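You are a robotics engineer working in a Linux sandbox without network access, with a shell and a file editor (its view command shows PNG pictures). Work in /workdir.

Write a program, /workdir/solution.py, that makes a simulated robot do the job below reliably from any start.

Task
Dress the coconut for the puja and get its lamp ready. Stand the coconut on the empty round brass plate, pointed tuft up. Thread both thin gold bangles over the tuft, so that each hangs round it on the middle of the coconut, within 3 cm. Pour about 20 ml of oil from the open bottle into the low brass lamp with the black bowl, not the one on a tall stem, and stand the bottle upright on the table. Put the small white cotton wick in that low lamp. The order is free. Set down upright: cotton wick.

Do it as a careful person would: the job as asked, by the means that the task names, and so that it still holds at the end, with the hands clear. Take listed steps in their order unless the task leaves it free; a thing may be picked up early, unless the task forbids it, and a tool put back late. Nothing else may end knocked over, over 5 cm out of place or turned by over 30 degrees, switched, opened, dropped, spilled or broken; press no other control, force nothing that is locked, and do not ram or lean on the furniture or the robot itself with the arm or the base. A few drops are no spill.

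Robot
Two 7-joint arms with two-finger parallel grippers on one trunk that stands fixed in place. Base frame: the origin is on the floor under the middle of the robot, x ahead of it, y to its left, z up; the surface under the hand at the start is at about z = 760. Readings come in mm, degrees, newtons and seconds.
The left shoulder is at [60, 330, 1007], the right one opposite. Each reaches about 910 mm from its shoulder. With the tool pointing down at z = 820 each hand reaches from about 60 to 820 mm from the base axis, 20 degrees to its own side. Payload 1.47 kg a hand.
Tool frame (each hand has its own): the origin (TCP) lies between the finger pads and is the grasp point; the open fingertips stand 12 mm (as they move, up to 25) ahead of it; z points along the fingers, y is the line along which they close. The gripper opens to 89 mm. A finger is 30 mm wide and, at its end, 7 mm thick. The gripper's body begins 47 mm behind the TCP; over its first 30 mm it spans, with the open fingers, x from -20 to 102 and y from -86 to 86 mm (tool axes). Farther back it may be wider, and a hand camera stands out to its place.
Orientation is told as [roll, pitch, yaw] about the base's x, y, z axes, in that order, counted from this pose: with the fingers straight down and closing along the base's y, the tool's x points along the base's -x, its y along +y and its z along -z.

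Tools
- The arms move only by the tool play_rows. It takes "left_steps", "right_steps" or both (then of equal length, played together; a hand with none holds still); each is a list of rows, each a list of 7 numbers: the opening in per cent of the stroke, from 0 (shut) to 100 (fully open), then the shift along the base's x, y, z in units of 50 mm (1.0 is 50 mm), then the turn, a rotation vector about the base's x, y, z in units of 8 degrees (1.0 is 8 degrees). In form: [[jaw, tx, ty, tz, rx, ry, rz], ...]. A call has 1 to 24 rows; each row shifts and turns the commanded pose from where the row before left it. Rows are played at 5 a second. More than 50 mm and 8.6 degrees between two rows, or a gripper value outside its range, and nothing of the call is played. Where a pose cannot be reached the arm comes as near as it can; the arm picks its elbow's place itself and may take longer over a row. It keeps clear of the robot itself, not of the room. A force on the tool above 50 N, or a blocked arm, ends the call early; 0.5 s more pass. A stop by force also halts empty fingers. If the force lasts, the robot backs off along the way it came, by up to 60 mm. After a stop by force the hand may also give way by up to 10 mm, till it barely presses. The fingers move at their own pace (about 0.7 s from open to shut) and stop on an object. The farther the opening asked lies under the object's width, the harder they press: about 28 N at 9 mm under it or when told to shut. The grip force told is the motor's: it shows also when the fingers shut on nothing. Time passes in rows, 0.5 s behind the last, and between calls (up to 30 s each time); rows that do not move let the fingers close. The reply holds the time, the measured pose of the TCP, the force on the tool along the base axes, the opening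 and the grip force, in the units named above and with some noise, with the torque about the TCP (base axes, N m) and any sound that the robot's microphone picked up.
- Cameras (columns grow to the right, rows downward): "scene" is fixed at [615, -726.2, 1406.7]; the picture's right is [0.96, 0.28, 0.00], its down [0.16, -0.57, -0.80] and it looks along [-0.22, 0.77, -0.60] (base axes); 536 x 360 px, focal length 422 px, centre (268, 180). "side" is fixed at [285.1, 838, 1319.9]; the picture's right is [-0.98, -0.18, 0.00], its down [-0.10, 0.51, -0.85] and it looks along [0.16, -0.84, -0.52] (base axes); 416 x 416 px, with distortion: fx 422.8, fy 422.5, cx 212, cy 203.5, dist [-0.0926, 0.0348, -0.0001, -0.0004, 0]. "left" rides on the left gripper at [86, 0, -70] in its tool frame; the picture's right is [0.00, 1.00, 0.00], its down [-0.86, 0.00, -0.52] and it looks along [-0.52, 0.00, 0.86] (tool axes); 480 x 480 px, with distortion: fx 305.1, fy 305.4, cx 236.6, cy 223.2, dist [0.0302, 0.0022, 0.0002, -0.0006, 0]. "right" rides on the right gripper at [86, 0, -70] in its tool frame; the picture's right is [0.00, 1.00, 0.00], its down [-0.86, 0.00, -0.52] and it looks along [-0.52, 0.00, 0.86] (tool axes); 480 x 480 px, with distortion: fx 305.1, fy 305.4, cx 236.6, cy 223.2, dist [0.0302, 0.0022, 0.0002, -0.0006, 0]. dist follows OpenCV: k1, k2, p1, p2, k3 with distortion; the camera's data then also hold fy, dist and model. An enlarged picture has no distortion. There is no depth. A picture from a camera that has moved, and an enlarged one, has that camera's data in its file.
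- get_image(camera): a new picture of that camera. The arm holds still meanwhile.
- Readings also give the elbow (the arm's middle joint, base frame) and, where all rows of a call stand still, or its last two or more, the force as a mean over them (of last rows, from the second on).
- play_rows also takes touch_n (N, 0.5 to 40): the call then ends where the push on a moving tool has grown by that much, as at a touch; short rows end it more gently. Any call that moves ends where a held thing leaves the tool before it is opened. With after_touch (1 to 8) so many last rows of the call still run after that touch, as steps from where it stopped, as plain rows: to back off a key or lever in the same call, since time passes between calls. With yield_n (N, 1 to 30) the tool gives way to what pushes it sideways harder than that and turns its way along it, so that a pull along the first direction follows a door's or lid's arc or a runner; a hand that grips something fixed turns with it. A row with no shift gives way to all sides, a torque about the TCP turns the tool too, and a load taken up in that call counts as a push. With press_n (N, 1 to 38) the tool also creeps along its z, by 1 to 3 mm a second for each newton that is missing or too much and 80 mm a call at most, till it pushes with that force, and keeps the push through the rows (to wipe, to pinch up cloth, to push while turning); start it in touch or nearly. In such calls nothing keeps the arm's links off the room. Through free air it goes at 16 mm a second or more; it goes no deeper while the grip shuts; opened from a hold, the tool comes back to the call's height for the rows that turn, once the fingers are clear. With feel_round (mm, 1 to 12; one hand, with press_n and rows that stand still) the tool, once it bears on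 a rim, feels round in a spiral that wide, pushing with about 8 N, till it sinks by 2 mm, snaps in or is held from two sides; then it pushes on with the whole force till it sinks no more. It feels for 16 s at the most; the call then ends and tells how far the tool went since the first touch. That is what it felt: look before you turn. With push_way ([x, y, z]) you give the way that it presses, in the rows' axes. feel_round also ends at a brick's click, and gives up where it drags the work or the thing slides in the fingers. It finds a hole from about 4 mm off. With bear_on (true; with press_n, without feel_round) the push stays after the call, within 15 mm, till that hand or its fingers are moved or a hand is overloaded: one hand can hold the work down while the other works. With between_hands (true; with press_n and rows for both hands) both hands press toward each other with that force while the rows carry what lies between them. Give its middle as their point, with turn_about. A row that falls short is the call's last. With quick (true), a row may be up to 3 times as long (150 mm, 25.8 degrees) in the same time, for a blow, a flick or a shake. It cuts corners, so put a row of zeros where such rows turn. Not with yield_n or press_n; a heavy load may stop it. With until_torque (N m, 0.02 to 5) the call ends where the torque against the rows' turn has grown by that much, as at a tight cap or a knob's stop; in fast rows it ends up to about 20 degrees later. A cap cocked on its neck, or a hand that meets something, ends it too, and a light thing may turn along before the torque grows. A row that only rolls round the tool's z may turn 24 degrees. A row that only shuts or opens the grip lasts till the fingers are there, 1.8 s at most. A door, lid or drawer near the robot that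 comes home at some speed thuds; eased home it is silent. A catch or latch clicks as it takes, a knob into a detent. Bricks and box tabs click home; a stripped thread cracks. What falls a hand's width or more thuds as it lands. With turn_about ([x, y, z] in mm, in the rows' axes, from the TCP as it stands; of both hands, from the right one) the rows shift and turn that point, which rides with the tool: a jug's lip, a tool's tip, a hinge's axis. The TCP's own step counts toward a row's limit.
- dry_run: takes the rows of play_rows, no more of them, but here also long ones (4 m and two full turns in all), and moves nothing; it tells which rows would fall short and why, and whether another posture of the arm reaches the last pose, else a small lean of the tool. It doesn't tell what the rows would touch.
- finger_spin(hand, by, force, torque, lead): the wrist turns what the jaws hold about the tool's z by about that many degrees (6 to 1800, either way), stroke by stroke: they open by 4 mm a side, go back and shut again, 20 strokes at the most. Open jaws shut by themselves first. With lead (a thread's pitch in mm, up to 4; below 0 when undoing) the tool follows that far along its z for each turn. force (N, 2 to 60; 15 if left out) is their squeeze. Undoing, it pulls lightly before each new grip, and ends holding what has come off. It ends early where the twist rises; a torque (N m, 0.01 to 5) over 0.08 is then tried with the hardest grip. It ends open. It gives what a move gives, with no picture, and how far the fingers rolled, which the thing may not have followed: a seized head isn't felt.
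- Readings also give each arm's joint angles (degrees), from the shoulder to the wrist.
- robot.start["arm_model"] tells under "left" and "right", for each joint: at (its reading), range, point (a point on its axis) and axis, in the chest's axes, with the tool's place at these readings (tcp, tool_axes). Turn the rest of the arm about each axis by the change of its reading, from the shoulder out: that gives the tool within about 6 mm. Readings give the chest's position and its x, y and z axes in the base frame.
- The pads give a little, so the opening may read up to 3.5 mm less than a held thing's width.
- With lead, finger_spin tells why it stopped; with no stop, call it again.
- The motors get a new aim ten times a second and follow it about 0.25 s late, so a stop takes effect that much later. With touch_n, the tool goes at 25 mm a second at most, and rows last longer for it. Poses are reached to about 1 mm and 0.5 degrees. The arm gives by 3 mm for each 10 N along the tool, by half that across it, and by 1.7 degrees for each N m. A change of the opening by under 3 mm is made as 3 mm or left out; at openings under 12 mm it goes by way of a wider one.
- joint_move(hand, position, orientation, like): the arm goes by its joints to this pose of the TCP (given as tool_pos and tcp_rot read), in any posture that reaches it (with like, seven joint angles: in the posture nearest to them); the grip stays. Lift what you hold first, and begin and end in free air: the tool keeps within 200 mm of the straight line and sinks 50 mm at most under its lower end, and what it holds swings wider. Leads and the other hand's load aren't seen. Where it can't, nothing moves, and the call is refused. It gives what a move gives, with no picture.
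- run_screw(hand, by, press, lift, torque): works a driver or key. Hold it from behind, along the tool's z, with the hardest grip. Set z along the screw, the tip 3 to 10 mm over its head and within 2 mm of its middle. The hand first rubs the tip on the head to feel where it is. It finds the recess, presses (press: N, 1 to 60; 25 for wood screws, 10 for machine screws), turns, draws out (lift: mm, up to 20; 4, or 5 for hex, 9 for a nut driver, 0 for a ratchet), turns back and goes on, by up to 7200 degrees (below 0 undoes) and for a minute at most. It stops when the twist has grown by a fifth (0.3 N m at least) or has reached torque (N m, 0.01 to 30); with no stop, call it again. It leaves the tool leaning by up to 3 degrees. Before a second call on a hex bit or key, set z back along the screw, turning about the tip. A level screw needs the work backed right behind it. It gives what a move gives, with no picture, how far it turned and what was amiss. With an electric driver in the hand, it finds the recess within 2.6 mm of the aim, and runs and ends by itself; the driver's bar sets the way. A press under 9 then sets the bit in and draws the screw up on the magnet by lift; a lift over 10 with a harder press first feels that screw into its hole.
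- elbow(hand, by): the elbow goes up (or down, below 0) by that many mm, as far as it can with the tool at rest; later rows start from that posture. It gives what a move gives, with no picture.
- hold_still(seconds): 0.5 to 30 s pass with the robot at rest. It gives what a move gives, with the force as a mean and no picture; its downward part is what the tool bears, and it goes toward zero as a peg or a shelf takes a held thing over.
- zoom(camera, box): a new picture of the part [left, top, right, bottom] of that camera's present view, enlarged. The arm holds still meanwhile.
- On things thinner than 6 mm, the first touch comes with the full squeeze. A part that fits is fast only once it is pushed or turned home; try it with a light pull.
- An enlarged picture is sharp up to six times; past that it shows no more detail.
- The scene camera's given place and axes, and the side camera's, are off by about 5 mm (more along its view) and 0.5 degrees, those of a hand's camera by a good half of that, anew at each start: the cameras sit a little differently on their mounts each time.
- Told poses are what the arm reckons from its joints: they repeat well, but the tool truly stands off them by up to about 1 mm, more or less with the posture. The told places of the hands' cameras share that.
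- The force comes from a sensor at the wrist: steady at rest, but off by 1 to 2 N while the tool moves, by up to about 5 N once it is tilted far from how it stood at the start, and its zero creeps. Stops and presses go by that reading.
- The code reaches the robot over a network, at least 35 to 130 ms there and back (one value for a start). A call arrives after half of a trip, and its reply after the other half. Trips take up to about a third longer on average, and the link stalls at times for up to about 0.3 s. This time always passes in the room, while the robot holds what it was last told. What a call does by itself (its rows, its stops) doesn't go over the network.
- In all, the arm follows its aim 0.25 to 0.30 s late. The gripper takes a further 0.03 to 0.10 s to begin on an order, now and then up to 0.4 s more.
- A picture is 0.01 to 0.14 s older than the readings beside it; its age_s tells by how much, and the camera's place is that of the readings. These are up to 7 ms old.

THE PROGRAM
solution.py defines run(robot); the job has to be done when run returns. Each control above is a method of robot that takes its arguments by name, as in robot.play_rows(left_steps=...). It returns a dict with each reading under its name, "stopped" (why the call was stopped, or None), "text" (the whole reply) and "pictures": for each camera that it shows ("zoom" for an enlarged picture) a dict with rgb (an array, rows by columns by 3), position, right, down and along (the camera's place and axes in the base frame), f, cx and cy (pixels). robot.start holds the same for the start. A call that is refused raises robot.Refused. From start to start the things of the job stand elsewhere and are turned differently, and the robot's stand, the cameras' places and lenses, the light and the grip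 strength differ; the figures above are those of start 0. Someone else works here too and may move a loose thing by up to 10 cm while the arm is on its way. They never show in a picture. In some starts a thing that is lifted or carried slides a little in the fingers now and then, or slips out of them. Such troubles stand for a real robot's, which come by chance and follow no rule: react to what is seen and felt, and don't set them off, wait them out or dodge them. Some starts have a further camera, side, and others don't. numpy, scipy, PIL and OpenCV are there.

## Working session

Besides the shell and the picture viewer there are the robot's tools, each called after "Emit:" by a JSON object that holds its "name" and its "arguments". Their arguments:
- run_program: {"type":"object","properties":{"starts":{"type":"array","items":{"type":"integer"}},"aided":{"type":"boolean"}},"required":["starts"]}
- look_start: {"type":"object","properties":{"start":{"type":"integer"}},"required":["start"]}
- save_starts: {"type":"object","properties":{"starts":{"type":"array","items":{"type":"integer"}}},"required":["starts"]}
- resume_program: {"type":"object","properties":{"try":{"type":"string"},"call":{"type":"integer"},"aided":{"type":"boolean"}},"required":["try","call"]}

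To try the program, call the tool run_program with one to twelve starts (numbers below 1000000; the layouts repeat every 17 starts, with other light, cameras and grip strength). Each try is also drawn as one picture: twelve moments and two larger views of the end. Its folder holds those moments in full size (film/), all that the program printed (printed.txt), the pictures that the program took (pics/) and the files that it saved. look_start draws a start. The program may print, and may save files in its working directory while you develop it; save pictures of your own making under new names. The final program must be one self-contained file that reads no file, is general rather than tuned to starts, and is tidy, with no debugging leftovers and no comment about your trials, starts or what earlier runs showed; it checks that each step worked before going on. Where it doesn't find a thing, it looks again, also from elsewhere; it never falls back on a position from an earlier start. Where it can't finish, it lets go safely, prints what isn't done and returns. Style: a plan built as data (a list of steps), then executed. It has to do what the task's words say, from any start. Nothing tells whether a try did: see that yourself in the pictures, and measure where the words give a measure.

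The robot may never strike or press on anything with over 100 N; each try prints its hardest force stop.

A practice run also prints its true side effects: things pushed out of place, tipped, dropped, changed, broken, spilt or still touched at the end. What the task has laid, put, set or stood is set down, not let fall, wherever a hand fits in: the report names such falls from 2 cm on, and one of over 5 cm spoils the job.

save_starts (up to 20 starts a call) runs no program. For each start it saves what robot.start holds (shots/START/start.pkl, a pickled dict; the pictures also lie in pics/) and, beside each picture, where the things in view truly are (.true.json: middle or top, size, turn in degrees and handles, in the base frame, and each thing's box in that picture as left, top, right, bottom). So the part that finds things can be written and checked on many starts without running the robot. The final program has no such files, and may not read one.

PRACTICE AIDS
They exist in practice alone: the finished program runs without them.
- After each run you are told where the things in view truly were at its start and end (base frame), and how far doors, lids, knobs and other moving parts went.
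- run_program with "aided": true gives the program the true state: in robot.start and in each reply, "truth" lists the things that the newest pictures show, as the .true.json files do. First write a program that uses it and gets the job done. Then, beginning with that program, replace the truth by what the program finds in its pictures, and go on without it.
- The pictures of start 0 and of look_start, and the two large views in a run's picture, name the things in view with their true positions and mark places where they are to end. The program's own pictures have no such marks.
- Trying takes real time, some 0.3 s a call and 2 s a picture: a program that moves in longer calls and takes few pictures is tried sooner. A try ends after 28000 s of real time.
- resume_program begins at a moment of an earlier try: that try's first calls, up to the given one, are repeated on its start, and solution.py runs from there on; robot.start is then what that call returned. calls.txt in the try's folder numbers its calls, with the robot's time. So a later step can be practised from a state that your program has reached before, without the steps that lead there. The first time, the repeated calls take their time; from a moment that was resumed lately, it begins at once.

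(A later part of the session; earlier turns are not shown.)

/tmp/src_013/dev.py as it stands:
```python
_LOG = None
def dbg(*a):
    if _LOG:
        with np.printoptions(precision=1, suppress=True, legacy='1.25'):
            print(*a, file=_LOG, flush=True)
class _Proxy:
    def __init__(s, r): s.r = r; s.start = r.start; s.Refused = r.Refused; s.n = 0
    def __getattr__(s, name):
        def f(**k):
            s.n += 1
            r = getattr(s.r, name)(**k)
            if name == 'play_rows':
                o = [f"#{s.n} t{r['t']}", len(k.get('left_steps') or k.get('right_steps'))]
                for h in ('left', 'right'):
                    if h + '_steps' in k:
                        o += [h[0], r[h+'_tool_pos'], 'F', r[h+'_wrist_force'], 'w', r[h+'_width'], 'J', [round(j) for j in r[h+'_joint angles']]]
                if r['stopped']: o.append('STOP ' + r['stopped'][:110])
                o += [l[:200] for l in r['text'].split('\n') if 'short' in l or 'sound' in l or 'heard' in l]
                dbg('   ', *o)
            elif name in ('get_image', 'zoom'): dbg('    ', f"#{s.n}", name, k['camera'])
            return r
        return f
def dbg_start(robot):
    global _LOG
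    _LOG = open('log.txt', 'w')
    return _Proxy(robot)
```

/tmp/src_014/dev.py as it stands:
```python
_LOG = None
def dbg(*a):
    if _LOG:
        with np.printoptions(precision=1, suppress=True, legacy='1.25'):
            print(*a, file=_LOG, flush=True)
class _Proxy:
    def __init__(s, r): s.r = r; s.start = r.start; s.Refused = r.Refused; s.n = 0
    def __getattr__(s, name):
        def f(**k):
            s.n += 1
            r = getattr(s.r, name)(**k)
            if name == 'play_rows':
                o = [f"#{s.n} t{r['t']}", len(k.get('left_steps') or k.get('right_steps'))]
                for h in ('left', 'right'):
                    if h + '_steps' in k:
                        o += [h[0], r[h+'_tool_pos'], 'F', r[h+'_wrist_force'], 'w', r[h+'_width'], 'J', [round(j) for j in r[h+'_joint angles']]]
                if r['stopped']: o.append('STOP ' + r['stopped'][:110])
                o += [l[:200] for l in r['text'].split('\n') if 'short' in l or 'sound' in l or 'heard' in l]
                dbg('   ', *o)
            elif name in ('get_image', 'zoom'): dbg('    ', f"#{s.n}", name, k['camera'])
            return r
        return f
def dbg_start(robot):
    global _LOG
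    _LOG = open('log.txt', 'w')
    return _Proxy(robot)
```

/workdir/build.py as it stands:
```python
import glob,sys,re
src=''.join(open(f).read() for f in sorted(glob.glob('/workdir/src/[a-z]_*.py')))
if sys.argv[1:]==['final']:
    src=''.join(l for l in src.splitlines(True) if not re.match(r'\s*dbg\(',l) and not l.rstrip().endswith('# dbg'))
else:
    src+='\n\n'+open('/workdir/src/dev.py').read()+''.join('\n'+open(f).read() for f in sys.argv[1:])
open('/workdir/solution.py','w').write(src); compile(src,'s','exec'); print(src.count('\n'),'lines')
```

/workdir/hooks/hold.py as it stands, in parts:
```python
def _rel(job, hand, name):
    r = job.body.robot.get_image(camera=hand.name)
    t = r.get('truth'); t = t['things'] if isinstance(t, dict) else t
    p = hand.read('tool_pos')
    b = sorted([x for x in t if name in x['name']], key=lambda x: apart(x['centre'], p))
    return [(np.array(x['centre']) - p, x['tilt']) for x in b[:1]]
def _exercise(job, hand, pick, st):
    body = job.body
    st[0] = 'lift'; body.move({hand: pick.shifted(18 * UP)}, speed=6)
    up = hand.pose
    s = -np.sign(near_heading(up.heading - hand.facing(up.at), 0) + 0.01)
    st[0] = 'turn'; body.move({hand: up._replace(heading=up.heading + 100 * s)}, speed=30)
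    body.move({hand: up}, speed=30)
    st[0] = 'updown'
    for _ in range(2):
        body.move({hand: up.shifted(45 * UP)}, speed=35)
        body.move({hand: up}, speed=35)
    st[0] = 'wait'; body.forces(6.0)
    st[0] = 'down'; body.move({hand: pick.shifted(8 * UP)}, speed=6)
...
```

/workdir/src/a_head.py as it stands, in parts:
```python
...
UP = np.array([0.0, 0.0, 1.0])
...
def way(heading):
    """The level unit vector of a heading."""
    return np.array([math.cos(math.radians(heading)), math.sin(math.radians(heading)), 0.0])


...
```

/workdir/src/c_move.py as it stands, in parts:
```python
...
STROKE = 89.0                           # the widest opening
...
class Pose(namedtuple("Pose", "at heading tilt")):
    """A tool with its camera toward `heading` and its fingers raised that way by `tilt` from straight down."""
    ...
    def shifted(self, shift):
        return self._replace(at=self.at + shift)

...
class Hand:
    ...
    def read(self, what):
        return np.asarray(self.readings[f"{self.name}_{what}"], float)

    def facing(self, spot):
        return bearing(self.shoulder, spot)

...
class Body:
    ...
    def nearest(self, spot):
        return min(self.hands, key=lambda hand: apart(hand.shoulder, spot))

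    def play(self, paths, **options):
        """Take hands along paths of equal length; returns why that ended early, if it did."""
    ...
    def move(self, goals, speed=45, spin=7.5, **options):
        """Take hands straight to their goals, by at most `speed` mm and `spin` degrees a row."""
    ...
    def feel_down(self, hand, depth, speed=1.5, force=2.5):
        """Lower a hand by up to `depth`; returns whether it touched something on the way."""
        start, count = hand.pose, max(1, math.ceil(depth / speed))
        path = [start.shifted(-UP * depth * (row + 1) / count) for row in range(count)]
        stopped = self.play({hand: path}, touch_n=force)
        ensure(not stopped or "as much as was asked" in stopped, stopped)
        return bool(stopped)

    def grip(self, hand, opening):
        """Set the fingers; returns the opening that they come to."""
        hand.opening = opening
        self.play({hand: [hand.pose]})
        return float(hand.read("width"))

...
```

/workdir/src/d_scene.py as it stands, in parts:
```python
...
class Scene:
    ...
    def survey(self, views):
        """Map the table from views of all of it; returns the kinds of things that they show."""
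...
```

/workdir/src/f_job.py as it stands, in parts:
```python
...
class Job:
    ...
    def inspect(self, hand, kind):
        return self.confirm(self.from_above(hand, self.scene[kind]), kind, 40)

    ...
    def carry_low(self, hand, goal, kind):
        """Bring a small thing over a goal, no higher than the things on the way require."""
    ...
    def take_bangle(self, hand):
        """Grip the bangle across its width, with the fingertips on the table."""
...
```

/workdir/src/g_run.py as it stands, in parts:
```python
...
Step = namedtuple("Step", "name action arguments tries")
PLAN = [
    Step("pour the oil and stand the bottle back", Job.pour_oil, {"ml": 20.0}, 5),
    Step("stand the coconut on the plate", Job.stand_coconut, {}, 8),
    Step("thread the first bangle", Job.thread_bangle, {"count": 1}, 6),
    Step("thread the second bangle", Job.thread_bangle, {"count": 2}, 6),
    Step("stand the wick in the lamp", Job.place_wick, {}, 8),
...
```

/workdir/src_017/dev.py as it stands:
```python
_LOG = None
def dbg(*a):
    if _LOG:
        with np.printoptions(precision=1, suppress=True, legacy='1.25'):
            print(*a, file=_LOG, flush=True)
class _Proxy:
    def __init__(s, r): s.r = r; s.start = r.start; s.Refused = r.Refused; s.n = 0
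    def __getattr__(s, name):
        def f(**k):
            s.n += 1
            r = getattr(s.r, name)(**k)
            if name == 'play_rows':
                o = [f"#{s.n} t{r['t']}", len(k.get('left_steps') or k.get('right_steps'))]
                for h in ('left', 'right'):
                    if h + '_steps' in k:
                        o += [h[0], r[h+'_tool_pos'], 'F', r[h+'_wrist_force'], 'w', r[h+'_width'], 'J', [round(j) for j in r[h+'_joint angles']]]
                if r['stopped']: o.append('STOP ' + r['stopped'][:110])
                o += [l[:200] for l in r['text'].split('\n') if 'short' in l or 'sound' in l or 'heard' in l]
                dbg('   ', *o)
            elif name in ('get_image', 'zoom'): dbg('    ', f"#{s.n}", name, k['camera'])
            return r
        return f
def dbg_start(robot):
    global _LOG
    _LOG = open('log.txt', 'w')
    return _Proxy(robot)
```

Emit:
{"name": "run_program", "arguments": {"starts": [121,120,114,117,118,113,119,122], "aided": true}}

```text
start 121: the program ran to its end; ended at 436 s after 237 calls; force stops 0; side effects: none; picture: runs/033_start121/film.png
truly, at the start (base frame, mm): coconut middle [580.0, 200.0, 838.0], turned -90.0 degrees; brass flower plate middle [545.0, 30.0, 769.0], turned -90.0 degrees; gold bangle middle [512.0, 398.0, 762.0], turned 97.0 degrees; gold bangle middle [433.0, -141.0, 762.0], turned -35.0 degrees; lamp oil bottle middle [569.0, -323.0, 834.0], turned -61.0 degrees; low brass lamp middle [421.0, -304.0, 781.0], turned 2.0 degrees; puja table top [770.0, 50.0, 760.0], turned -90.0 degrees; cotton wick middle [397.0, 415.0, 774.0], turned -178.0 degrees; kubera lamp top [421.0, -298.0, 782.0], turned 2.0 degrees
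truly, at the end (base frame, mm): coconut middle [580.0, 200.0, 838.0], turned -90.0 degrees; brass flower plate middle [545.0, 30.0, 769.0], turned -90.0 degrees; gold bangle middle [512.0, 398.0, 762.0], turned 97.0 degrees; gold bangle middle [426.0, -111.0, 762.0], turned 22.0 degrees; lamp oil bottle middle [569.0, -323.0, 834.0], turned -61.0 degrees; low brass lamp middle [421.0, -304.0, 781.0], turned 2.0 degrees; puja table top [770.0, 50.0, 760.0], turned -90.0 degrees; cotton wick middle [398.0, 416.0, 774.0], turned -178.0 degrees; kubera lamp top [421.0, -298.0, 782.0], turned 2.0 degrees
truly, parts that move: rubber key tag turns from 0 (shut) to 100 (open) degrees: -0 at the start, -0 to -0 on the way, -0 at the end; large split ring turns from 0 (shut) to 110 (open) degrees: -0 at the start, -0 to -0 on the way, -0 at the end; medallion turns from 0 (shut) to 100 (open) degrees: 0 at the start, 0 to 0 on the way, 0 at the end; cash box lock turns from 0 (shut) to 90 (open) degrees: 0 at the start, 0 to 0 on the way, 0 at the end
All steps are done.

start 120: the program ran to its end; ended at 395 s after 210 calls; force stops 0; side effects: none; picture: runs/033_start120/film.png
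truly, at the start (base frame, mm): coconut middle [580.0, 383.0, 838.0], turned 89.0 degrees; brass flower plate middle [545.0, 30.0, 769.0], turned -90.0 degrees; gold bangle middle [473.0, 240.0, 762.0], turned -89.0 degrees; gold bangle middle [487.0, -137.0, 762.0], turned 12.0 degrees; lamp oil bottle middle [481.0, -489.0, 834.0], turned 22.0 degrees; low brass lamp middle [647.0, -263.0, 781.0], turned 90.0 degrees; puja table top [770.0, 50.0, 760.0], turned -90.0 degrees; cotton wick middle [569.0, 515.0, 774.0], turned -169.0 degrees; kubera lamp top [641.0, -263.0, 782.0], turned 90.0 degrees
truly, at the end (base frame, mm): coconut middle [580.0, 383.0, 838.0], turned 89.0 degrees; brass flower plate middle [545.0, 30.0, 769.0], turned -90.0 degrees; gold bangle middle [473.0, 240.0, 762.0], turned -89.0 degrees; gold bangle middle [480.0, -122.0, 762.0], turned 105.0 degrees; lamp oil bottle middle [481.0, -489.0, 834.0], turned 22.0 degrees; low brass lamp middle [647.0, -263.0, 781.0], turned 90.0 degrees; puja table top [770.0, 50.0, 760.0], turned -90.0 degrees; cotton wick middle [571.0, 512.0, 774.0], turned -169.0 degrees; kubera lamp top [641.0, -263.0, 782.0], turned 90.0 degrees
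truly, parts that move: rubber key tag turns from 0 (shut) to 100 (open) degrees: -0 at the start, -0 to -0 on the way, -0 at the end; large split ring turns from 0 (shut) to 110 (open) degrees: -0 at the start, -0 to -0 on the way, -0 at the end; medallion turns from 0 (shut) to 100 (open) degrees: 0 at the start, 0 to 0 on the way, 0 at the end; cash box lock turns from 0 (shut) to 90 (open) degrees: 0 at the start, 0 to 0 on the way, 0 at the end; cash box lid turns from 0 (shut) to 105 (open) degrees: -0 at the start, -0 to -0 on the way, -0 at the end
All steps are done.

start 114: the program ran to its end; ended at 437 s after 230 calls; force stops 0; side effects: none; picture: runs/033_start114/film.png
truly, at the start (base frame, mm): coconut middle [492.0, 145.0, 838.0], turned -12.0 degrees; brass flower plate middle [495.0, -20.0, 769.0], turned -90.0 degrees; gold bangle middle [363.0, 244.0, 762.0], turned 9.0 degrees; gold bangle middle [370.0, -262.0, 762.0], turned -7.0 degrees; lamp oil bottle middle [439.0, -348.0, 834.0], turned 136.0 degrees; low brass lamp middle [540.0, -179.0, 781.0], turned 67.0 degrees; puja table top [720.0, 0.0, 760.0], turned -90.0 degrees; cotton wick middle [339.0, 419.0, 774.0], turned -162.0 degrees; kubera lamp top [535.0, -177.0, 782.0], turned 67.0 degrees
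truly, at the end (base frame, mm): coconut middle [492.0, 145.0, 838.0], turned -12.0 degrees; brass flower plate middle [495.0, -20.0, 769.0], turned -90.0 degrees; gold bangle middle [343.0, 253.0, 762.0], turned -78.0 degrees; gold bangle middle [370.0, -262.0, 762.0], turned -7.0 degrees; lamp oil bottle middle [439.0, -348.0, 834.0], turned 136.0 degrees; low brass lamp middle [540.0, -179.0, 781.0], turned 67.0 degrees; puja table top [720.0, 0.0, 760.0], turned -90.0 degrees; cotton wick middle [339.0, 420.0, 774.0], turned -162.0 degrees; kubera lamp top [535.0, -177.0, 782.0], turned 67.0 degrees
truly, parts that move: rubber key tag turns from 0 (shut) to 100 (open) degrees: -0 at the start, -0 to -0 on the way, -0 at the end; cash box lock turns from 0 (shut) to 90 (open) degrees: 0 at the start, 0 to 0 on the way, 0 at the end; cash box lid turns from 0 (shut) to 105 (open) degrees: -0 at the start, -0 to -0 on the way, -0 at the end
All steps are done.

start 117: the program ran to its end; ended at 431 s after 233 calls; force stops 0; side effects: none; picture: runs/033_start117/film.png
truly, at the start (base frame, mm): coconut middle [523.0, 276.0, 838.0], turned -83.0 degrees; brass flower plate middle [495.0, 30.0, 769.0], turned -90.0 degrees; gold bangle middle [383.0, 308.0, 762.0], turned 152.0 degrees; gold bangle middle [554.0, -186.0, 762.0], turned 8.0 degrees; lamp oil bottle middle [675.0, -369.0, 834.0], turned 0.0 degrees; low brass lamp middle [390.0, -239.0, 781.0], turned -66.0 degrees; puja table top [720.0, 50.0, 760.0], turned -90.0 degrees; cotton wick middle [373.0, 446.0, 774.0], turned 140.0 degrees; kubera lamp top [395.0, -237.0, 782.0], turned -66.0 degrees
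truly, at the end (base frame, mm): coconut middle [523.0, 276.0, 838.0], turned -83.0 degrees; brass flower plate middle [495.0, 30.0, 769.0], turned -90.0 degrees; gold bangle middle [383.0, 308.0, 762.0], turned 152.0 degrees; gold bangle middle [551.0, -187.0, 762.0], turned 1.0 degrees; lamp oil bottle middle [675.0, -369.0, 834.0], turned 0.0 degrees; low brass lamp middle [390.0, -239.0, 781.0], turned -66.0 degrees; puja table top [720.0, 50.0, 760.0], turned -90.0 degrees; cotton wick middle [373.0, 447.0, 774.0], turned 55.0 degrees; kubera lamp top [395.0, -237.0, 782.0], turned -66.0 degrees; oil bottle cap middle [600.0, -370.0, 767.0], turned -90.0 degrees
truly, parts that move: rubber key tag turns from 0 (shut) to 100 (open) degrees: -0 at the start, -0 to -0 on the way, -0 at the end; large split ring turns from 0 (shut) to 110 (open) degrees: -0 at the start, -0 to -0 on the way, -0 at the end; medallion turns from 0 (shut) to 100 (open) degrees: 0 at the start, 0 to 0 on the way, 0 at the end; cash box lock turns from 0 (shut) to 90 (open) degrees: 0 at the start, 0 to 0 on the way, 0 at the end; cash box lid turns from 0 (shut) to 105 (open) degrees: -0 at the start, -0 to -0 on the way, -0 at the end
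All steps are done.

start 118: the program ran to its end; ended at 393 s after 212 calls; force stops 0; side effects: none; picture: runs/033_start118/film.png
truly, at the start (base frame, mm): coconut middle [580.0, 150.0, 838.0], turned -90.0 degrees; brass flower plate middle [545.0, -20.0, 769.0], turned -90.0 degrees; gold bangle middle [436.0, 227.0, 762.0], turned -46.0 degrees; gold bangle middle [497.0, -194.0, 762.0], turned -157.0 degrees; lamp oil bottle middle [461.0, -283.0, 834.0], turned -82.0 degrees; low brass lamp middle [640.0, -325.0, 781.0], turned -4.0 degrees; puja table top [770.0, 0.0, 760.0], turned -90.0 degrees; cotton wick middle [371.0, 398.0, 774.0], turned 175.0 degrees; kubera lamp top [640.0, -319.0, 782.0], turned -4.0 degrees; oil bottle cap middle [650.0, -420.0, 767.0], turned -90.0 degrees
truly, at the end (base frame, mm): coconut middle [580.0, 150.0, 838.0], turned -90.0 degrees; brass flower plate middle [545.0, -20.0, 769.0], turned -90.0 degrees; gold bangle middle [448.0, 240.0, 762.0], turned 88.0 degrees; gold bangle middle [497.0, -194.0, 762.0], turned -157.0 degrees; lamp oil bottle middle [461.0, -283.0, 834.0], turned -82.0 degrees; low brass lamp middle [640.0, -325.0, 781.0], turned -4.0 degrees; puja table top [770.0, 0.0, 760.0], turned -90.0 degrees; cotton wick middle [371.0, 398.0, 774.0], turned 175.0 degrees; kubera lamp top [640.0, -319.0, 782.0], turned -4.0 degrees
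truly, parts that move: cash box lock turns from 0 (shut) to 90 (open) degrees: 0 at the start, 0 to 0 on the way, 0 at the end; cash box lid turns from 0 (shut) to 105 (open) degrees: -0 at the start, -0 to -0 on the way, -0 at the end
All steps are done.

start 113: the program ran to its end; ended at 473 s after 251 calls; force stops 0; side effects: none; picture: runs/033_start113/film.png
truly, at the start (base frame, mm): coconut middle [581.0, 327.0, 838.0], turned 166.0 degrees; brass flower plate middle [595.0, 30.0, 769.0], turned -90.0 degrees; gold bangle middle [447.0, 241.0, 762.0], turned 25.0 degrees; gold bangle middle [456.0, -187.0, 762.0], turned -52.0 degrees; lamp oil bottle middle [622.0, -279.0, 834.0], turned 44.0 degrees; low brass lamp middle [562.0, -141.0, 781.0], turned -173.0 degrees; puja table top [820.0, 50.0, 760.0], turned -90.0 degrees; cotton wick middle [646.0, 421.0, 774.0], turned -119.0 degrees; kubera lamp top [563.0, -147.0, 782.0], turned -173.0 degrees
truly, at the end (base frame, mm): coconut middle [581.0, 327.0, 838.0], turned 166.0 degrees; brass flower plate middle [595.0, 30.0, 769.0], turned -90.0 degrees; gold bangle middle [447.0, 241.0, 762.0], turned 25.0 degrees; gold bangle middle [446.0, -181.0, 762.0], turned -54.0 degrees; lamp oil bottle middle [622.0, -279.0, 834.0], turned 44.0 degrees; low brass lamp middle [562.0, -141.0, 781.0], turned -173.0 degrees; puja table top [820.0, 50.0, 760.0], turned -90.0 degrees; cotton wick middle [647.0, 420.0, 774.0], turned -119.0 degrees; kubera lamp top [563.0, -147.0, 782.0], turned -173.0 degrees
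truly, parts that move: rubber key tag turns from 0 (shut) to 100 (open) degrees: -0 at the start, -0 to -0 on the way, -0 at the end; large split ring turns from 0 (shut) to 110 (open) degrees: -0 at the start, -0 to -0 on the way, -0 at the end
All steps are done.

start 119: the program ran to its end; ended at 475 s after 251 calls; force stops 0; side effects: none; picture: runs/033_start119/film.png
truly, at the start (base frame, mm): coconut middle [473.0, 178.0, 838.0], turned 100.0 degrees; brass flower plate middle [545.0, -20.0, 769.0], turned -90.0 degrees; gold bangle middle [525.0, 370.0, 762.0], turned 53.0 degrees; gold bangle middle [485.0, -191.0, 762.0], turned 9.0 degrees; lamp oil bottle middle [647.0, -316.0, 834.0], turned -137.0 degrees; low brass lamp middle [584.0, -200.0, 781.0], turned -90.0 degrees; puja table top [770.0, 0.0, 760.0], turned -90.0 degrees; cotton wick middle [547.0, 286.0, 774.0], turned 120.0 degrees; kubera lamp top [590.0, -200.0, 782.0], turned -90.0 degrees; rose petal middle [699.0, 347.0, 766.0], turned 66.0 degrees
truly, at the end (base frame, mm): coconut middle [473.0, 178.0, 838.0], turned 100.0 degrees; brass flower plate middle [545.0, -20.0, 769.0], turned -90.0 degrees; gold bangle middle [525.0, 370.0, 762.0], turned 53.0 degrees; gold bangle middle [480.0, -189.0, 762.0], turned 4.0 degrees; lamp oil bottle middle [647.0, -316.0, 834.0], turned -137.0 degrees; low brass lamp middle [584.0, -200.0, 781.0], turned -90.0 degrees; puja table top [770.0, 0.0, 760.0], turned -90.0 degrees; cotton wick middle [547.0, 286.0, 774.0], turned 120.0 degrees; kubera lamp top [590.0, -200.0, 782.0], turned -90.0 degrees
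truly, parts that move: rubber key tag turns from 0 (shut) to 100 (open) degrees: -0 at the start, -0 to -0 on the way, -0 at the end; large split ring turns from 0 (shut) to 110 (open) degrees: -0 at the start, -0 to -0 on the way, -0 at the end; medallion turns from 0 (shut) to 100 (open) degrees: 0 at the start, 0 to 0 on the way, 0 at the end
All steps are done.

start 122: the program ran to its end; ended at 469 s after 251 calls; force stops 0; side effects: none; picture: runs/033_start122/film.png
truly, at the start (base frame, mm): coconut middle [560.0, 274.0, 838.0], turned -3.0 degrees; brass flower plate middle [485.0, 7.0, 769.0], turned 33.0 degrees; gold bangle middle [433.0, 361.0, 762.0], turned 129.0 degrees; gold bangle middle [408.0, -211.0, 762.0], turned 148.0 degrees; lamp oil bottle middle [470.0, -475.0, 834.0], turned 141.0 degrees; low brass lamp middle [445.0, -353.0, 781.0], turned -7.0 degrees; puja table top [770.0, 50.0, 760.0], turned -90.0 degrees; cotton wick middle [545.0, 381.0, 774.0], turned 141.0 degrees; kubera lamp top [446.0, -347.0, 782.0], turned -7.0 degrees; oil bottle cap middle [650.0, -370.0, 767.0], turned -90.0 degrees
truly, at the end (base frame, mm): coconut middle [560.0, 274.0, 838.0], turned -3.0 degrees; brass flower plate middle [485.0, 7.0, 769.0], turned 33.0 degrees; gold bangle middle [433.0, 361.0, 762.0], turned 129.0 degrees; gold bangle middle [407.0, -226.0, 762.0], turned 152.0 degrees; lamp oil bottle middle [470.0, -475.0, 834.0], turned 141.0 degrees; low brass lamp middle [445.0, -353.0, 781.0], turned -7.0 degrees; puja table top [770.0, 50.0, 760.0], turned -90.0 degrees; cotton wick middle [546.0, 380.0, 774.0], turned 140.0 degrees; kubera lamp top [446.0, -347.0, 782.0], turned -7.0 degrees
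truly, parts that move: rubber key tag turns from 0 (shut) to 100 (open) degrees: -0 at the start, -0 to -0 on the way, -0 at the end; large split ring turns from 0 (shut) to 110 (open) degrees: -0 at the start, -0 to -0 on the way, -0 at the end; left table drawer slides from 0 (shut) to 260 (open) mm: 0 at the start, 0 to 0 on the way, 0 at the end
All steps are done.
```

```bash
cd /workdir; for d in runs/033_*; do echo == $d; grep -E "^(RES|SETB)" $d/log.txt | sed -E 's/array//; s/ +/ /g; s/stopped in//' | cut -c1-100; done
```

```text
== runs/033_start113
RES ok 0 right 66.8 26.1 [(([ 0.9, 1. , -17.3]), 0)]
RES ok 64 right 66.8 8.5 [(([ 1.2, 0.5, -17.1]), 0)]
RES ok 0 right 66.8 27.7 [(([ 1.7, 0. , -18.1]), 0)]
RES ok 64 right 66.5 7.2 [(([ 1.9, 0.9, -17.7]), 0)]
RES ok 0 right 66.5 28.1 [(([ 1.2, 0.9, -17.9]), 0)]
RES ok 64 right 66.5 7.1 [(([ 2.2, 0.3, -17.6]), 0)]
RES ok 0 right 66.5 27.1 [(([ 0.7, 1.2, -17.5]), 0)]
RES ok 64 right 66.5 6.5 [(([ 1.3, 0.7, -17.4]), 0)]
RES ok 0 right 66.5 27.5 [(([ 1.9, 0.4, -17.7]), 0)]
RES ok 64 right 66.5 7.5 [(([ 0.8, 0.8, -18.1]), 0)]
RES wick [(([ -1.4, -1.1, -22.6]), 1)]
RES wick [(([ -1.2, -1. , -21.7]), 1)]
RES wick [(([ -0.8, -1.6, -21.8]), 2)]
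== runs/033_start114
RES LOST 0 left 68.5 24.5 turn 10.5  row 18 (left hand): the held thing left
RES ok 64 left 67.8 8.4 [(([ -0.8, 0.5, -17.3]), 0)]
RES ok 0 left 67.8 25.0 [(([ -0.2, 0.4, -17.3]), 0)]
RES ok 64 left 67.8 8.5 [(([ -0.2, 0.2, -17.4]), 0)]
RES ok 0 left 67.5 24.9 [(([ -1.6, 0. , -17.6]), 0)]
RES ok 64 left 67.5 8.5 [(([ -1.6, 0.4, -17.4]), 0)]
RES LOST 0 left 67.5 25.0 updown 16.9  row 3 (left hand): the held thing left 
RES ok 64 left 67.2 7.8 [(([ -0.5, 0.2, -18.1]), 0)]
RES ok 0 left 67.2 24.5 [(([ -1.5, 0.7, -17.9]), 0)]
RES LOST 64 left 66.9 6.6 turn 10.5  row 18 (left hand): the held thing left
RES wick [(([ -0.1, -0.5, -20.3]), 0)]
RES wick [(([ 0. , -0.3, -20.4]), 0)]
RES wick [(([ -0.1, 0.6, -20.2]), 0)]
== runs/033_start117
RES ok 0 right 68.0 26.0 [(([ -2.2, -2.1, -16.7]), 0)]
RES ok 64 right 67.5 10.2 [(([ -0.9, -2.2, -17.1]), 0)]
RES ok 0 right 67.5 25.8 [(([ -0.7, -2. , -16.9]), 0)]
RES ok 64 right 67.2 9.4 [(([ -2.3, -1.6, -16.6]), 0)]
RES ok 0 right 67.2 26.1 [(([ -1.3, -1.6, -17. ]), 0)]
RES ok 64 right 66.5 7.2 [(([ -1.4, -1.4, -16.8]), 0)]
RES ok 0 right 66.5 25.9 [(([ -1.9, -1.4, -17.5]), 0)]
RES ok 64 right 66.5 6.5 [(([ -1.9, -1.6, -17.2]), 0)]
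RES ok 0 right 66.5 25.1 [(([ -2.4, -1.5, -17. ]), 0)]
RES ok 64 right 66.5 6.7 [(([ -1.2, -1.2, -17.3]), 0)]
RES wick [(([ 0.7, -0.2, -22.5]), 2)]
RES WICK LOST turn  row 10 (left hand): the held thing left
== runs/033_start118
RES ok 0 left 67.2 27.4 [(([ -4.3, 1. , -17.4]), 0)]
RES LOST 64 left 67.5 13.4 turn 4.8  row 14 (left hand): the held thing left
RES LOST 0 left 68.5 27.8 turn 4.9  row 15 (left hand): the held thing left
RES LOST 64 left 66.4 8.4 turn 8.5  row 7 (left hand): the held thing left 
RES LOST 0 left 66.4 28.5 updown 12.8  row 3 (left hand): the held thing left 
RES ok 64 left 66.4 8.1 [(([ -3.7, -0.7, -17.7]), 0)]
RES ok 0 left 68.5 27.8 [(([ -4.5, 0.6, -17.7]), 0)]
RES ok 64 left 68.0 16.3 [(([ -3.8, 0.9, -17.7]), 0)]
RES LOST 0 left 68.0 28.4 updown 14.2  row 3 (left hand): the held thing left 
RES ok 64 left 68.5 16.4 [(([ -3.6, -0.2, -16.8]), 0)]
RES wick [(([ -6.1, -0.9, -23.1]), 1)]
RES wick [(([ -6.4, -0.9, -23.1]), 1)]
RES wick [(([ -5.7, -1.9, -22.7]), 1)]
== runs/033_start119
RES ok 0 right 67.5 27.6 [(([ 0.1, 0.4, -16.7]), 0)]
RES ok 64 right 67.5 9.4 [(([ -0.6, -0.2, -17.3]), 0)]
RES ok 0 right 67.2 28.1 [(([ -1.1, -0.1, -17. ]), 0)]
RES ok 64 right 67.2 8.4 [(([ -0.8, 0.6, -16.7]), 0)]
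RES ok 0 right 67.2 28.2 [(([ -0.5, 0.8, -17. ]), 0)]
RES ok 64 right 67.2 7.3 [(([ -0.5, 0.4, -17.3]), 0)]
RES ok 0 right 66.3 27.9 [(([ -1.1, 0.1, -17.3]), 0)]
RES ok 64 right 66.3 7.2 [(([ -0.1, 0.4, -16.7]), 0)]
RES ok 0 right 66.3 26.8 [(([ -0.1, 0.7, -17.1]), 0)]
RES ok 64 right 66.3 7.4 [(([ -0.4, 0.5, -17.4]), 0)]
RES wick [(([ -4.4, 0.1, -22.8]), 0)]
RES wick [(([ -4.5, 0.4, -22.9]), 0)]
RES wick [(([ -4.3, 0.2, -23. ]), 0)]
== runs/033_start120
RES ok 0 right 67.2 27.8 [(([ 0.1, -0.3, -18.5]), 1)]
RES LOST 64 right 66.4 8.4 turn 3.4  row 7 (right hand): the held thing left
RES ok 0 right 68.0 26.8 [(([ 0.4, 0.7, -17.2]), 0)]
RES LOST 64 right 68.0 13.7 turn 10.8  row 19 (right hand): the held thing lef
RES LOST 0 right 66.4 27.6 turn 7.8  row 5 (right hand): the held thing left
RES LOST 64 right 68.0 13.3 turn 10.4  row 17 (right hand): the held thing lef
RES ok 0 right 68.0 28.2 [(([ 0.8, 0.5, -17.3]), 0)]
RES LOST 64 right 68.0 13.6 turn 10.9  row 19 (right hand): the held thing lef
RES ok 0 right 67.6 28.0 [(([ 0.3, -0.2, -17.9]), 0)]
RES ok 64 right 67.2 11.1 [(([ 1.1, 0.5, -17.8]), 0)]
RES wick [(([ -4.1, -4.7, -21.9]), 0)]
RES wick [(([ -4.1, -4.8, -21. ]), 0)]
RES wick [(([ -4.5, -5.2, -19.1]), 0)]
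== runs/033_start121
RES ok 0 right 68.2 27.8 [(([ -2.3, -1. , -17.5]), 0)]
RES ok 64 right 68.2 18.7 [(([ -2.7, -0.8, -17.5]), 0)]
RES ok 0 right 68.2 28.2 [(([ -1.8, -0.3, -17.5]), 0)]
RES ok 64 right 68.2 18.3 [(([ -2.8, -1.4, -17.5]), 0)]
RES ok 0 right 68.2 27.7 [(([ -2.8, -1. , -17.2]), 0)]
RES LOST 64 right 68.2 18.3 updown 14.8  row 3 (right hand): the held thing left
RES LOST 0 right 68.2 27.4 turn 5.1  row 16 (right hand): the held thing lef
RES ok 64 right 68.2 16.1 [(([ -2.4, -0.8, -17.2]), 0)]
RES ok 0 right 68.2 28.0 [(([ -2.4, -1.2, -17.7]), 0)]
RES ok 64 right 68.2 16.6 [(([ -2.8, -1.5, -17.3]), 0)]
RES wick [(([ -0.8, -0.1, -22.5]), 1)]
RES wick [(([ -0.7, 0.4, -22.6]), 1)]
RES wick [(([ -0.6, 0. , -22.7]), 1)]
== runs/033_start122
RES ok 0 right 67.3 27.7 [(([ 0.1, 0.2, -17.4]), 0)]
RES ok 64 right 67.7 8.9 [(([ 0.5, 0.7, -18. ]), 0)]
RES ok 0 right 67.3 28.0 [(([ -0.4, 1. , -18.1]), 0)]
RES ok 64 right 67.0 7.4 [(([ 0. , 0.8, -17.4]), 0)]
RES ok 0 right 66.2 27.3 [(([ 0. , 1. , -18.3]), 0)]
RES ok 64 right 66.2 7.1 [(([ -1. , 0. , -18.3]), 0)]
RES ok 0 right 66.2 27.2 [(([ 0.4, 0.4, -18.1]), 0)]
RES ok 64 right 66.2 6.8 [(([ 0.3, 1. , -18. ]), 0)]
RES ok 0 right 66.2 27.5 [(([ 0.8, 1.2, -17.7]), 0)]
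RES ok 64 right 66.2 7.4 [(([ -0.6, 0.1, -17.9]), 0)]
RES wick [(([ -1.7, -4.4, -22.6]), 1)]
RES wick [(([ -1.7, -4.4, -22.5]), 1)]
RES wick [(([ -1.5, -4.2, -22.8]), 1)]
```

```bash
cd /workdir; python3 - <<'EOF'
import re,glob
for f in sorted(glob.glob('runs/01[347]_*/log.txt')):
    v=[re.findall(r'-?\d+\.?\d*',l.split('[')[-1]) for l in open(f) if l.startswith('in hand')]
    if len(v)>1:
        import numpy as np
        a=np.array([[float(x) for x in r[:3]] for r in v]); d=a-a[0]
        if np.abs(d).max()>3: print(f, d[1:].tolist())
EOF
cat > hooks/deep.py <<'EOF'
def _deep(job):
    body = job.body
    job.survey("bangle", "plate")
    hand = body.nearest(job.scene["bangle"]); st = ['grip']
    plate = job.inspect(hand, "plate")
    try:
        job.take_bangle(hand)
        outward = hand.facing(plate) + 180
        pose = Pose(plate + 104 * way(outward) + 41 * UP, hand.facing(plate), 0)
        job.carry_low(hand, pose, 'bangle')
        body.move({hand: pose}, speed=8)
        body.feel_down(hand, 8, force=2)
        dbg('RES laid', hand.pose.at[2], _rel(job, hand, 'bangle'))
        body.grip(hand, 78)
        dbg('RES open', hand.pose.at[2], _rel(job, hand, 'bangle'))
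        body.feel_down(hand, 28)
        body.play({hand: [hand.pose.shifted(3 * UP)]})
        body.grip(hand, 0)
        dbg('RES deep', hand.pose.at[2], hand.read('width'), _rel(job, hand, 'bangle'))
        pick = hand.pose.shifted(12 * UP)
        body.move({hand: pick}, speed=6)
        pick = pick.shifted(40 * way(outward)); body.move({hand: pick}, speed=10)
        t0 = body.readings['t']
        try:
            for _ in range(5):
                _exercise(job, hand, pick, st)
                dbg('RES ok  ', hand.read('width'), _rel(job, hand, 'bangle'))
            body.feel_down(hand, 25)
        except Setback as e:
            dbg('RES LOST', st[0], round(body.readings['t'] - t0, 1), str(e)[:50])
    finally:
        body.grip(hand, STROKE)
PLAN[:] = [Step('deep', _deep, {}, 3)] * 3
EOF
sed -i "s/st\[0\] = 'wait'; body.forces(6.0)/pass/" hooks/hold.py; python3 build.py hooks/hold.py hooks/deep.py
```

```text
runs/013_start17/log.txt [[-0.5, 0.5, -4.0], [0.0, 1.0, -6.0]]
runs/013_start26/log.txt [[3.0, 5.5, -8.0], [1.5, 3.0, -10.0]]
runs/014_start30/log.txt [[1.0, 1.5, -10.0], [-0.5, 0.0, 0.0], [0.0, 1.5, 0.0], [0.0, 1.5, -2.0]]
runs/014_start34/log.txt [[3.0, 4.5, 2.0], [3.5, 5.5, 0.0]]
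runs/014_start38/log.txt [[1.0, 2.5, 0.0], [1.5, 3.5, -2.0]]
runs/017_start102/log.txt [[-0.5, 0.0, 0.0], [-0.5, 0.0, 0.0], [-3.0, -5.0, -4.0], [-3.0, -5.0, -4.0]]
1337 lines
```

Emit:
{"name": "run_program", "arguments": {"starts": [121,120,114,118], "aided": true}}

```text
start 121: the program ran to its end; ended at 357 s after 208 calls; force stops 0; side effects: none; picture: runs/034_start121/film.png
truly, at the start (base frame, mm): coconut middle [580.0, 200.0, 838.0], turned -90.0 degrees; brass flower plate middle [545.0, 30.0, 769.0], turned -90.0 degrees; gold bangle middle [512.0, 398.0, 762.0], turned 97.0 degrees; gold bangle middle [433.0, -141.0, 762.0], turned -35.0 degrees; lamp oil bottle middle [569.0, -323.0, 834.0], turned -61.0 degrees; low brass lamp middle [421.0, -304.0, 781.0], turned 2.0 degrees; puja table top [770.0, 50.0, 760.0], turned -90.0 degrees; cotton wick middle [397.0, 415.0, 774.0], turned -178.0 degrees; kubera lamp top [421.0, -298.0, 782.0], turned 2.0 degrees
truly, at the end (base frame, mm): coconut middle [580.0, 200.0, 838.0], turned -90.0 degrees; brass flower plate middle [545.0, 30.0, 769.0], turned -90.0 degrees; gold bangle middle [512.0, 398.0, 762.0], turned 97.0 degrees; gold bangle middle [445.0, -59.0, 762.0], turned -9.0 degrees; lamp oil bottle middle [569.0, -323.0, 834.0], turned -61.0 degrees; low brass lamp middle [421.0, -304.0, 781.0], turned 2.0 degrees; puja table top [770.0, 50.0, 760.0], turned -90.0 degrees; cotton wick middle [397.0, 415.0, 774.0], turned -178.0 degrees; kubera lamp top [421.0, -298.0, 782.0], turned 2.0 degrees; rubber key tag middle [761.0, 47.0, 783.0], turned to -0.0 degrees (shut 0.0, open 100.0); large split ring middle [776.0, 32.0, 769.0], turned to -0.0 degrees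 (shut 0.0, open 110.0); dimple key middle [783.0, 68.0, 768.0], turned -5.0 degrees; brass lever key middle [800.0, 29.0, 773.0], turned 72.0 degrees; copper puja dish middle [800.0, 50.0, 778.0], turned -90.0 degrees; oil bottle cap middle [650.0, -370.0, 767.0], turned -90.0 degrees; medallion middle [811.0, 19.0, 769.0], turned to 0.0 degrees (shut 0.0, open 100.0)
truly, parts that move: rubber key tag turns from 0 (shut) to 100 (open) degrees: -0 at the start, -0 to -0 on the way, -0 at the end; large split ring turns from 0 (shut) to 110 (open) degrees: -0 at the start, -0 to -0 on the way, -0 at the end; medallion turns from 0 (shut) to 100 (open) degrees: 0 at the start, 0 to 0 on the way, 0 at the end
All steps are done.

start 120: the program ran to its end; ended at 402 s after 231 calls; force stops 0; side effects: none; picture: runs/034_start120/film.png
truly, at the start (base frame, mm): coconut middle [580.0, 383.0, 838.0], turned 89.0 degrees; brass flower plate middle [545.0, 30.0, 769.0], turned -90.0 degrees; gold bangle middle [473.0, 240.0, 762.0], turned -89.0 degrees; gold bangle middle [487.0, -137.0, 762.0], turned 12.0 degrees; lamp oil bottle middle [481.0, -489.0, 834.0], turned 22.0 degrees; low brass lamp middle [647.0, -263.0, 781.0], turned 90.0 degrees; puja table top [770.0, 50.0, 760.0], turned -90.0 degrees; cotton wick middle [569.0, 515.0, 774.0], turned -169.0 degrees; kubera lamp top [641.0, -263.0, 782.0], turned 90.0 degrees
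truly, at the end (base frame, mm): coconut middle [580.0, 383.0, 838.0], turned 89.0 degrees; brass flower plate middle [545.0, 30.0, 769.0], turned -90.0 degrees; gold bangle middle [426.0, 102.0, 762.0], turned -106.0 degrees; gold bangle middle [431.0, -53.0, 762.0], turned 22.0 degrees; lamp oil bottle middle [481.0, -489.0, 834.0], turned 22.0 degrees; low brass lamp middle [647.0, -263.0, 781.0], turned 90.0 degrees; puja table top [770.0, 50.0, 760.0], turned -90.0 degrees; cotton wick middle [569.0, 515.0, 774.0], turned -169.0 degrees; kubera lamp top [641.0, -263.0, 782.0], turned 90.0 degrees; rubber key tag middle [761.0, 47.0, 783.0], turned to -0.0 degrees (shut 0.0, open 100.0); large split ring middle [776.0, 32.0, 769.0], turned to -0.0 degrees (shut 0.0, open 110.0); dimple key middle [783.0, 68.0, 768.0], turned -5.0 degrees; oil bottle cap middle [650.0, -370.0, 767.0], turned -90.0 degrees; brass lever key middle [800.0, 29.0, 773.0], turned 72.0 degrees; copper puja dish middle [800.0, 50.0, 778.0], turned -90.0 degrees; medallion middle [811.0, 19.0, 769.0], turned to 0.0 degrees (shut 0.0, open 100.0)
truly, parts that move: rubber key tag turns from 0 (shut) to 100 (open) degrees: -0 at the start, -0 to -0 on the way, -0 at the end; large split ring turns from 0 (shut) to 110 (open) degrees: -0 at the start, -0 to -0 on the way, -0 at the end; medallion turns from 0 (shut) to 100 (open) degrees: 0 at the start, 0 to 0 on the way, 0 at the end
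All steps are done.

start 114: the program ran to its end; ended at 426 s after 240 calls; force stops 0; side effects: none; picture: runs/034_start114/film.png
truly, at the start (base frame, mm): coconut middle [492.0, 145.0, 838.0], turned -12.0 degrees; brass flower plate middle [495.0, -20.0, 769.0], turned -90.0 degrees; gold bangle middle [363.0, 244.0, 762.0], turned 9.0 degrees; gold bangle middle [370.0, -262.0, 762.0], turned -7.0 degrees; lamp oil bottle middle [439.0, -348.0, 834.0], turned 136.0 degrees; low brass lamp middle [540.0, -179.0, 781.0], turned 67.0 degrees; puja table top [720.0, 0.0, 760.0], turned -90.0 degrees; cotton wick middle [339.0, 419.0, 774.0], turned -162.0 degrees; kubera lamp top [535.0, -177.0, 782.0], turned 67.0 degrees
truly, at the end (base frame, mm): coconut middle [492.0, 145.0, 838.0], turned -12.0 degrees; brass flower plate middle [495.0, -20.0, 769.0], turned -90.0 degrees; gold bangle middle [387.0, 69.0, 762.0], turned -23.0 degrees; gold bangle middle [333.0, -133.0, 762.0], turned 101.0 degrees; lamp oil bottle middle [439.0, -348.0, 834.0], turned 136.0 degrees; low brass lamp middle [540.0, -179.0, 781.0], turned 67.0 degrees; puja table top [720.0, 0.0, 760.0], turned -90.0 degrees; cotton wick middle [339.0, 419.0, 774.0], turned -162.0 degrees; kubera lamp top [535.0, -177.0, 782.0], turned 67.0 degrees; rubber key tag middle [711.0, -3.0, 783.0], turned to -0.0 degrees (shut 0.0, open 100.0); large split ring middle [726.0, -18.0, 769.0], turned to -0.0 degrees (shut 0.0, open 110.0); dimple key middle [733.0, 18.0, 768.0], turned -5.0 degrees; brass lever key middle [750.0, -21.0, 773.0], turned 72.0 degrees; copper puja dish middle [750.0, 0.0, 778.0], turned -90.0 degrees; oil bottle cap middle [600.0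, -420.0, 767.0], turned -90.0 degrees; medallion middle [761.0, -31.0, 769.0], turned to 0.0 degrees (shut 0.0, open 100.0)
truly, parts that move: rubber key tag turns from 0 (shut) to 100 (open) degrees: -0 at the start, -0 to -0 on the way, -0 at the end; large split ring turns from 0 (shut) to 110 (open) degrees: -0 at the start, -0 to -0 on the way, -0 at the end; medallion turns from 0 (shut) to 100 (open) degrees: 0 at the start, 0 to 0 on the way, 0 at the end
deep: stopped in row 5 (right hand): the held thing left the tool; the commanded pose is now the measured one
All steps are done.

start 118: the program ran to its end; ended at 424 s after 248 calls; force stops 0; side effects: none; picture: runs/034_start118/film.png
truly, at the start (base frame, mm): coconut middle [580.0, 150.0, 838.0], turned -90.0 degrees; brass flower plate middle [545.0, -20.0, 769.0], turned -90.0 degrees; gold bangle middle [436.0, 227.0, 762.0], turned -46.0 degrees; gold bangle middle [497.0, -194.0, 762.0], turned -157.0 degrees; lamp oil bottle middle [461.0, -283.0, 834.0], turned -82.0 degrees; low brass lamp middle [640.0, -325.0, 781.0], turned -4.0 degrees; puja table top [770.0, 0.0, 760.0], turned -90.0 degrees; cotton wick middle [371.0, 398.0, 774.0], turned 175.0 degrees; kubera lamp top [640.0, -319.0, 782.0], turned -4.0 degrees; oil bottle cap middle [650.0, -420.0, 767.0], turned -90.0 degrees
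truly, at the end (base frame, mm): coconut middle [580.0, 150.0, 838.0], turned -90.0 degrees; brass flower plate middle [545.0, -20.0, 769.0], turned -90.0 degrees; gold bangle middle [445.0, 149.0, 762.0], turned -117.0 degrees; gold bangle middle [427.0, -91.0, 762.0], turned -37.0 degrees; lamp oil bottle middle [461.0, -283.0, 834.0], turned -82.0 degrees; low brass lamp middle [640.0, -325.0, 781.0], turned -4.0 degrees; puja table top [770.0, 0.0, 760.0], turned -90.0 degrees; cotton wick middle [371.0, 398.0, 774.0], turned 175.0 degrees; kubera lamp top [640.0, -319.0, 782.0], turned -4.0 degrees; rubber key tag middle [761.0, -3.0, 783.0], turned to -0.0 degrees (shut 0.0, open 100.0); large split ring middle [776.0, -18.0, 769.0], turned to -0.0 degrees (shut 0.0, open 110.0); dimple key middle [783.0, 18.0, 768.0], turned -5.0 degrees; brass lever key middle [800.0, -21.0, 773.0], turned 72.0 degrees; copper puja dish middle [800.0, 0.0, 778.0], turned -90.0 degrees; medallion middle [811.0, -31.0, 769.0], turned to 0.0 degrees (shut 0.0, open 100.0); oil bottle cap middle [650.0, -420.0, 767.0], turned -90.0 degrees
truly, parts that move: rubber key tag turns from 0 (shut) to 100 (open) degrees: -0 at the start, -0 to -0 on the way, -0 at the end; large split ring turns from 0 (shut) to 110 (open) degrees: -0 at the start, -0 to -0 on the way, -0 at the end; medallion turns from 0 (shut) to 100 (open) degrees: 0 at the start, 0 to 0 on the way, 0 at the end
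deep: stopped in row 7 (left hand): the held thing left the tool; the commanded pose is now the measured one
All steps are done.
```

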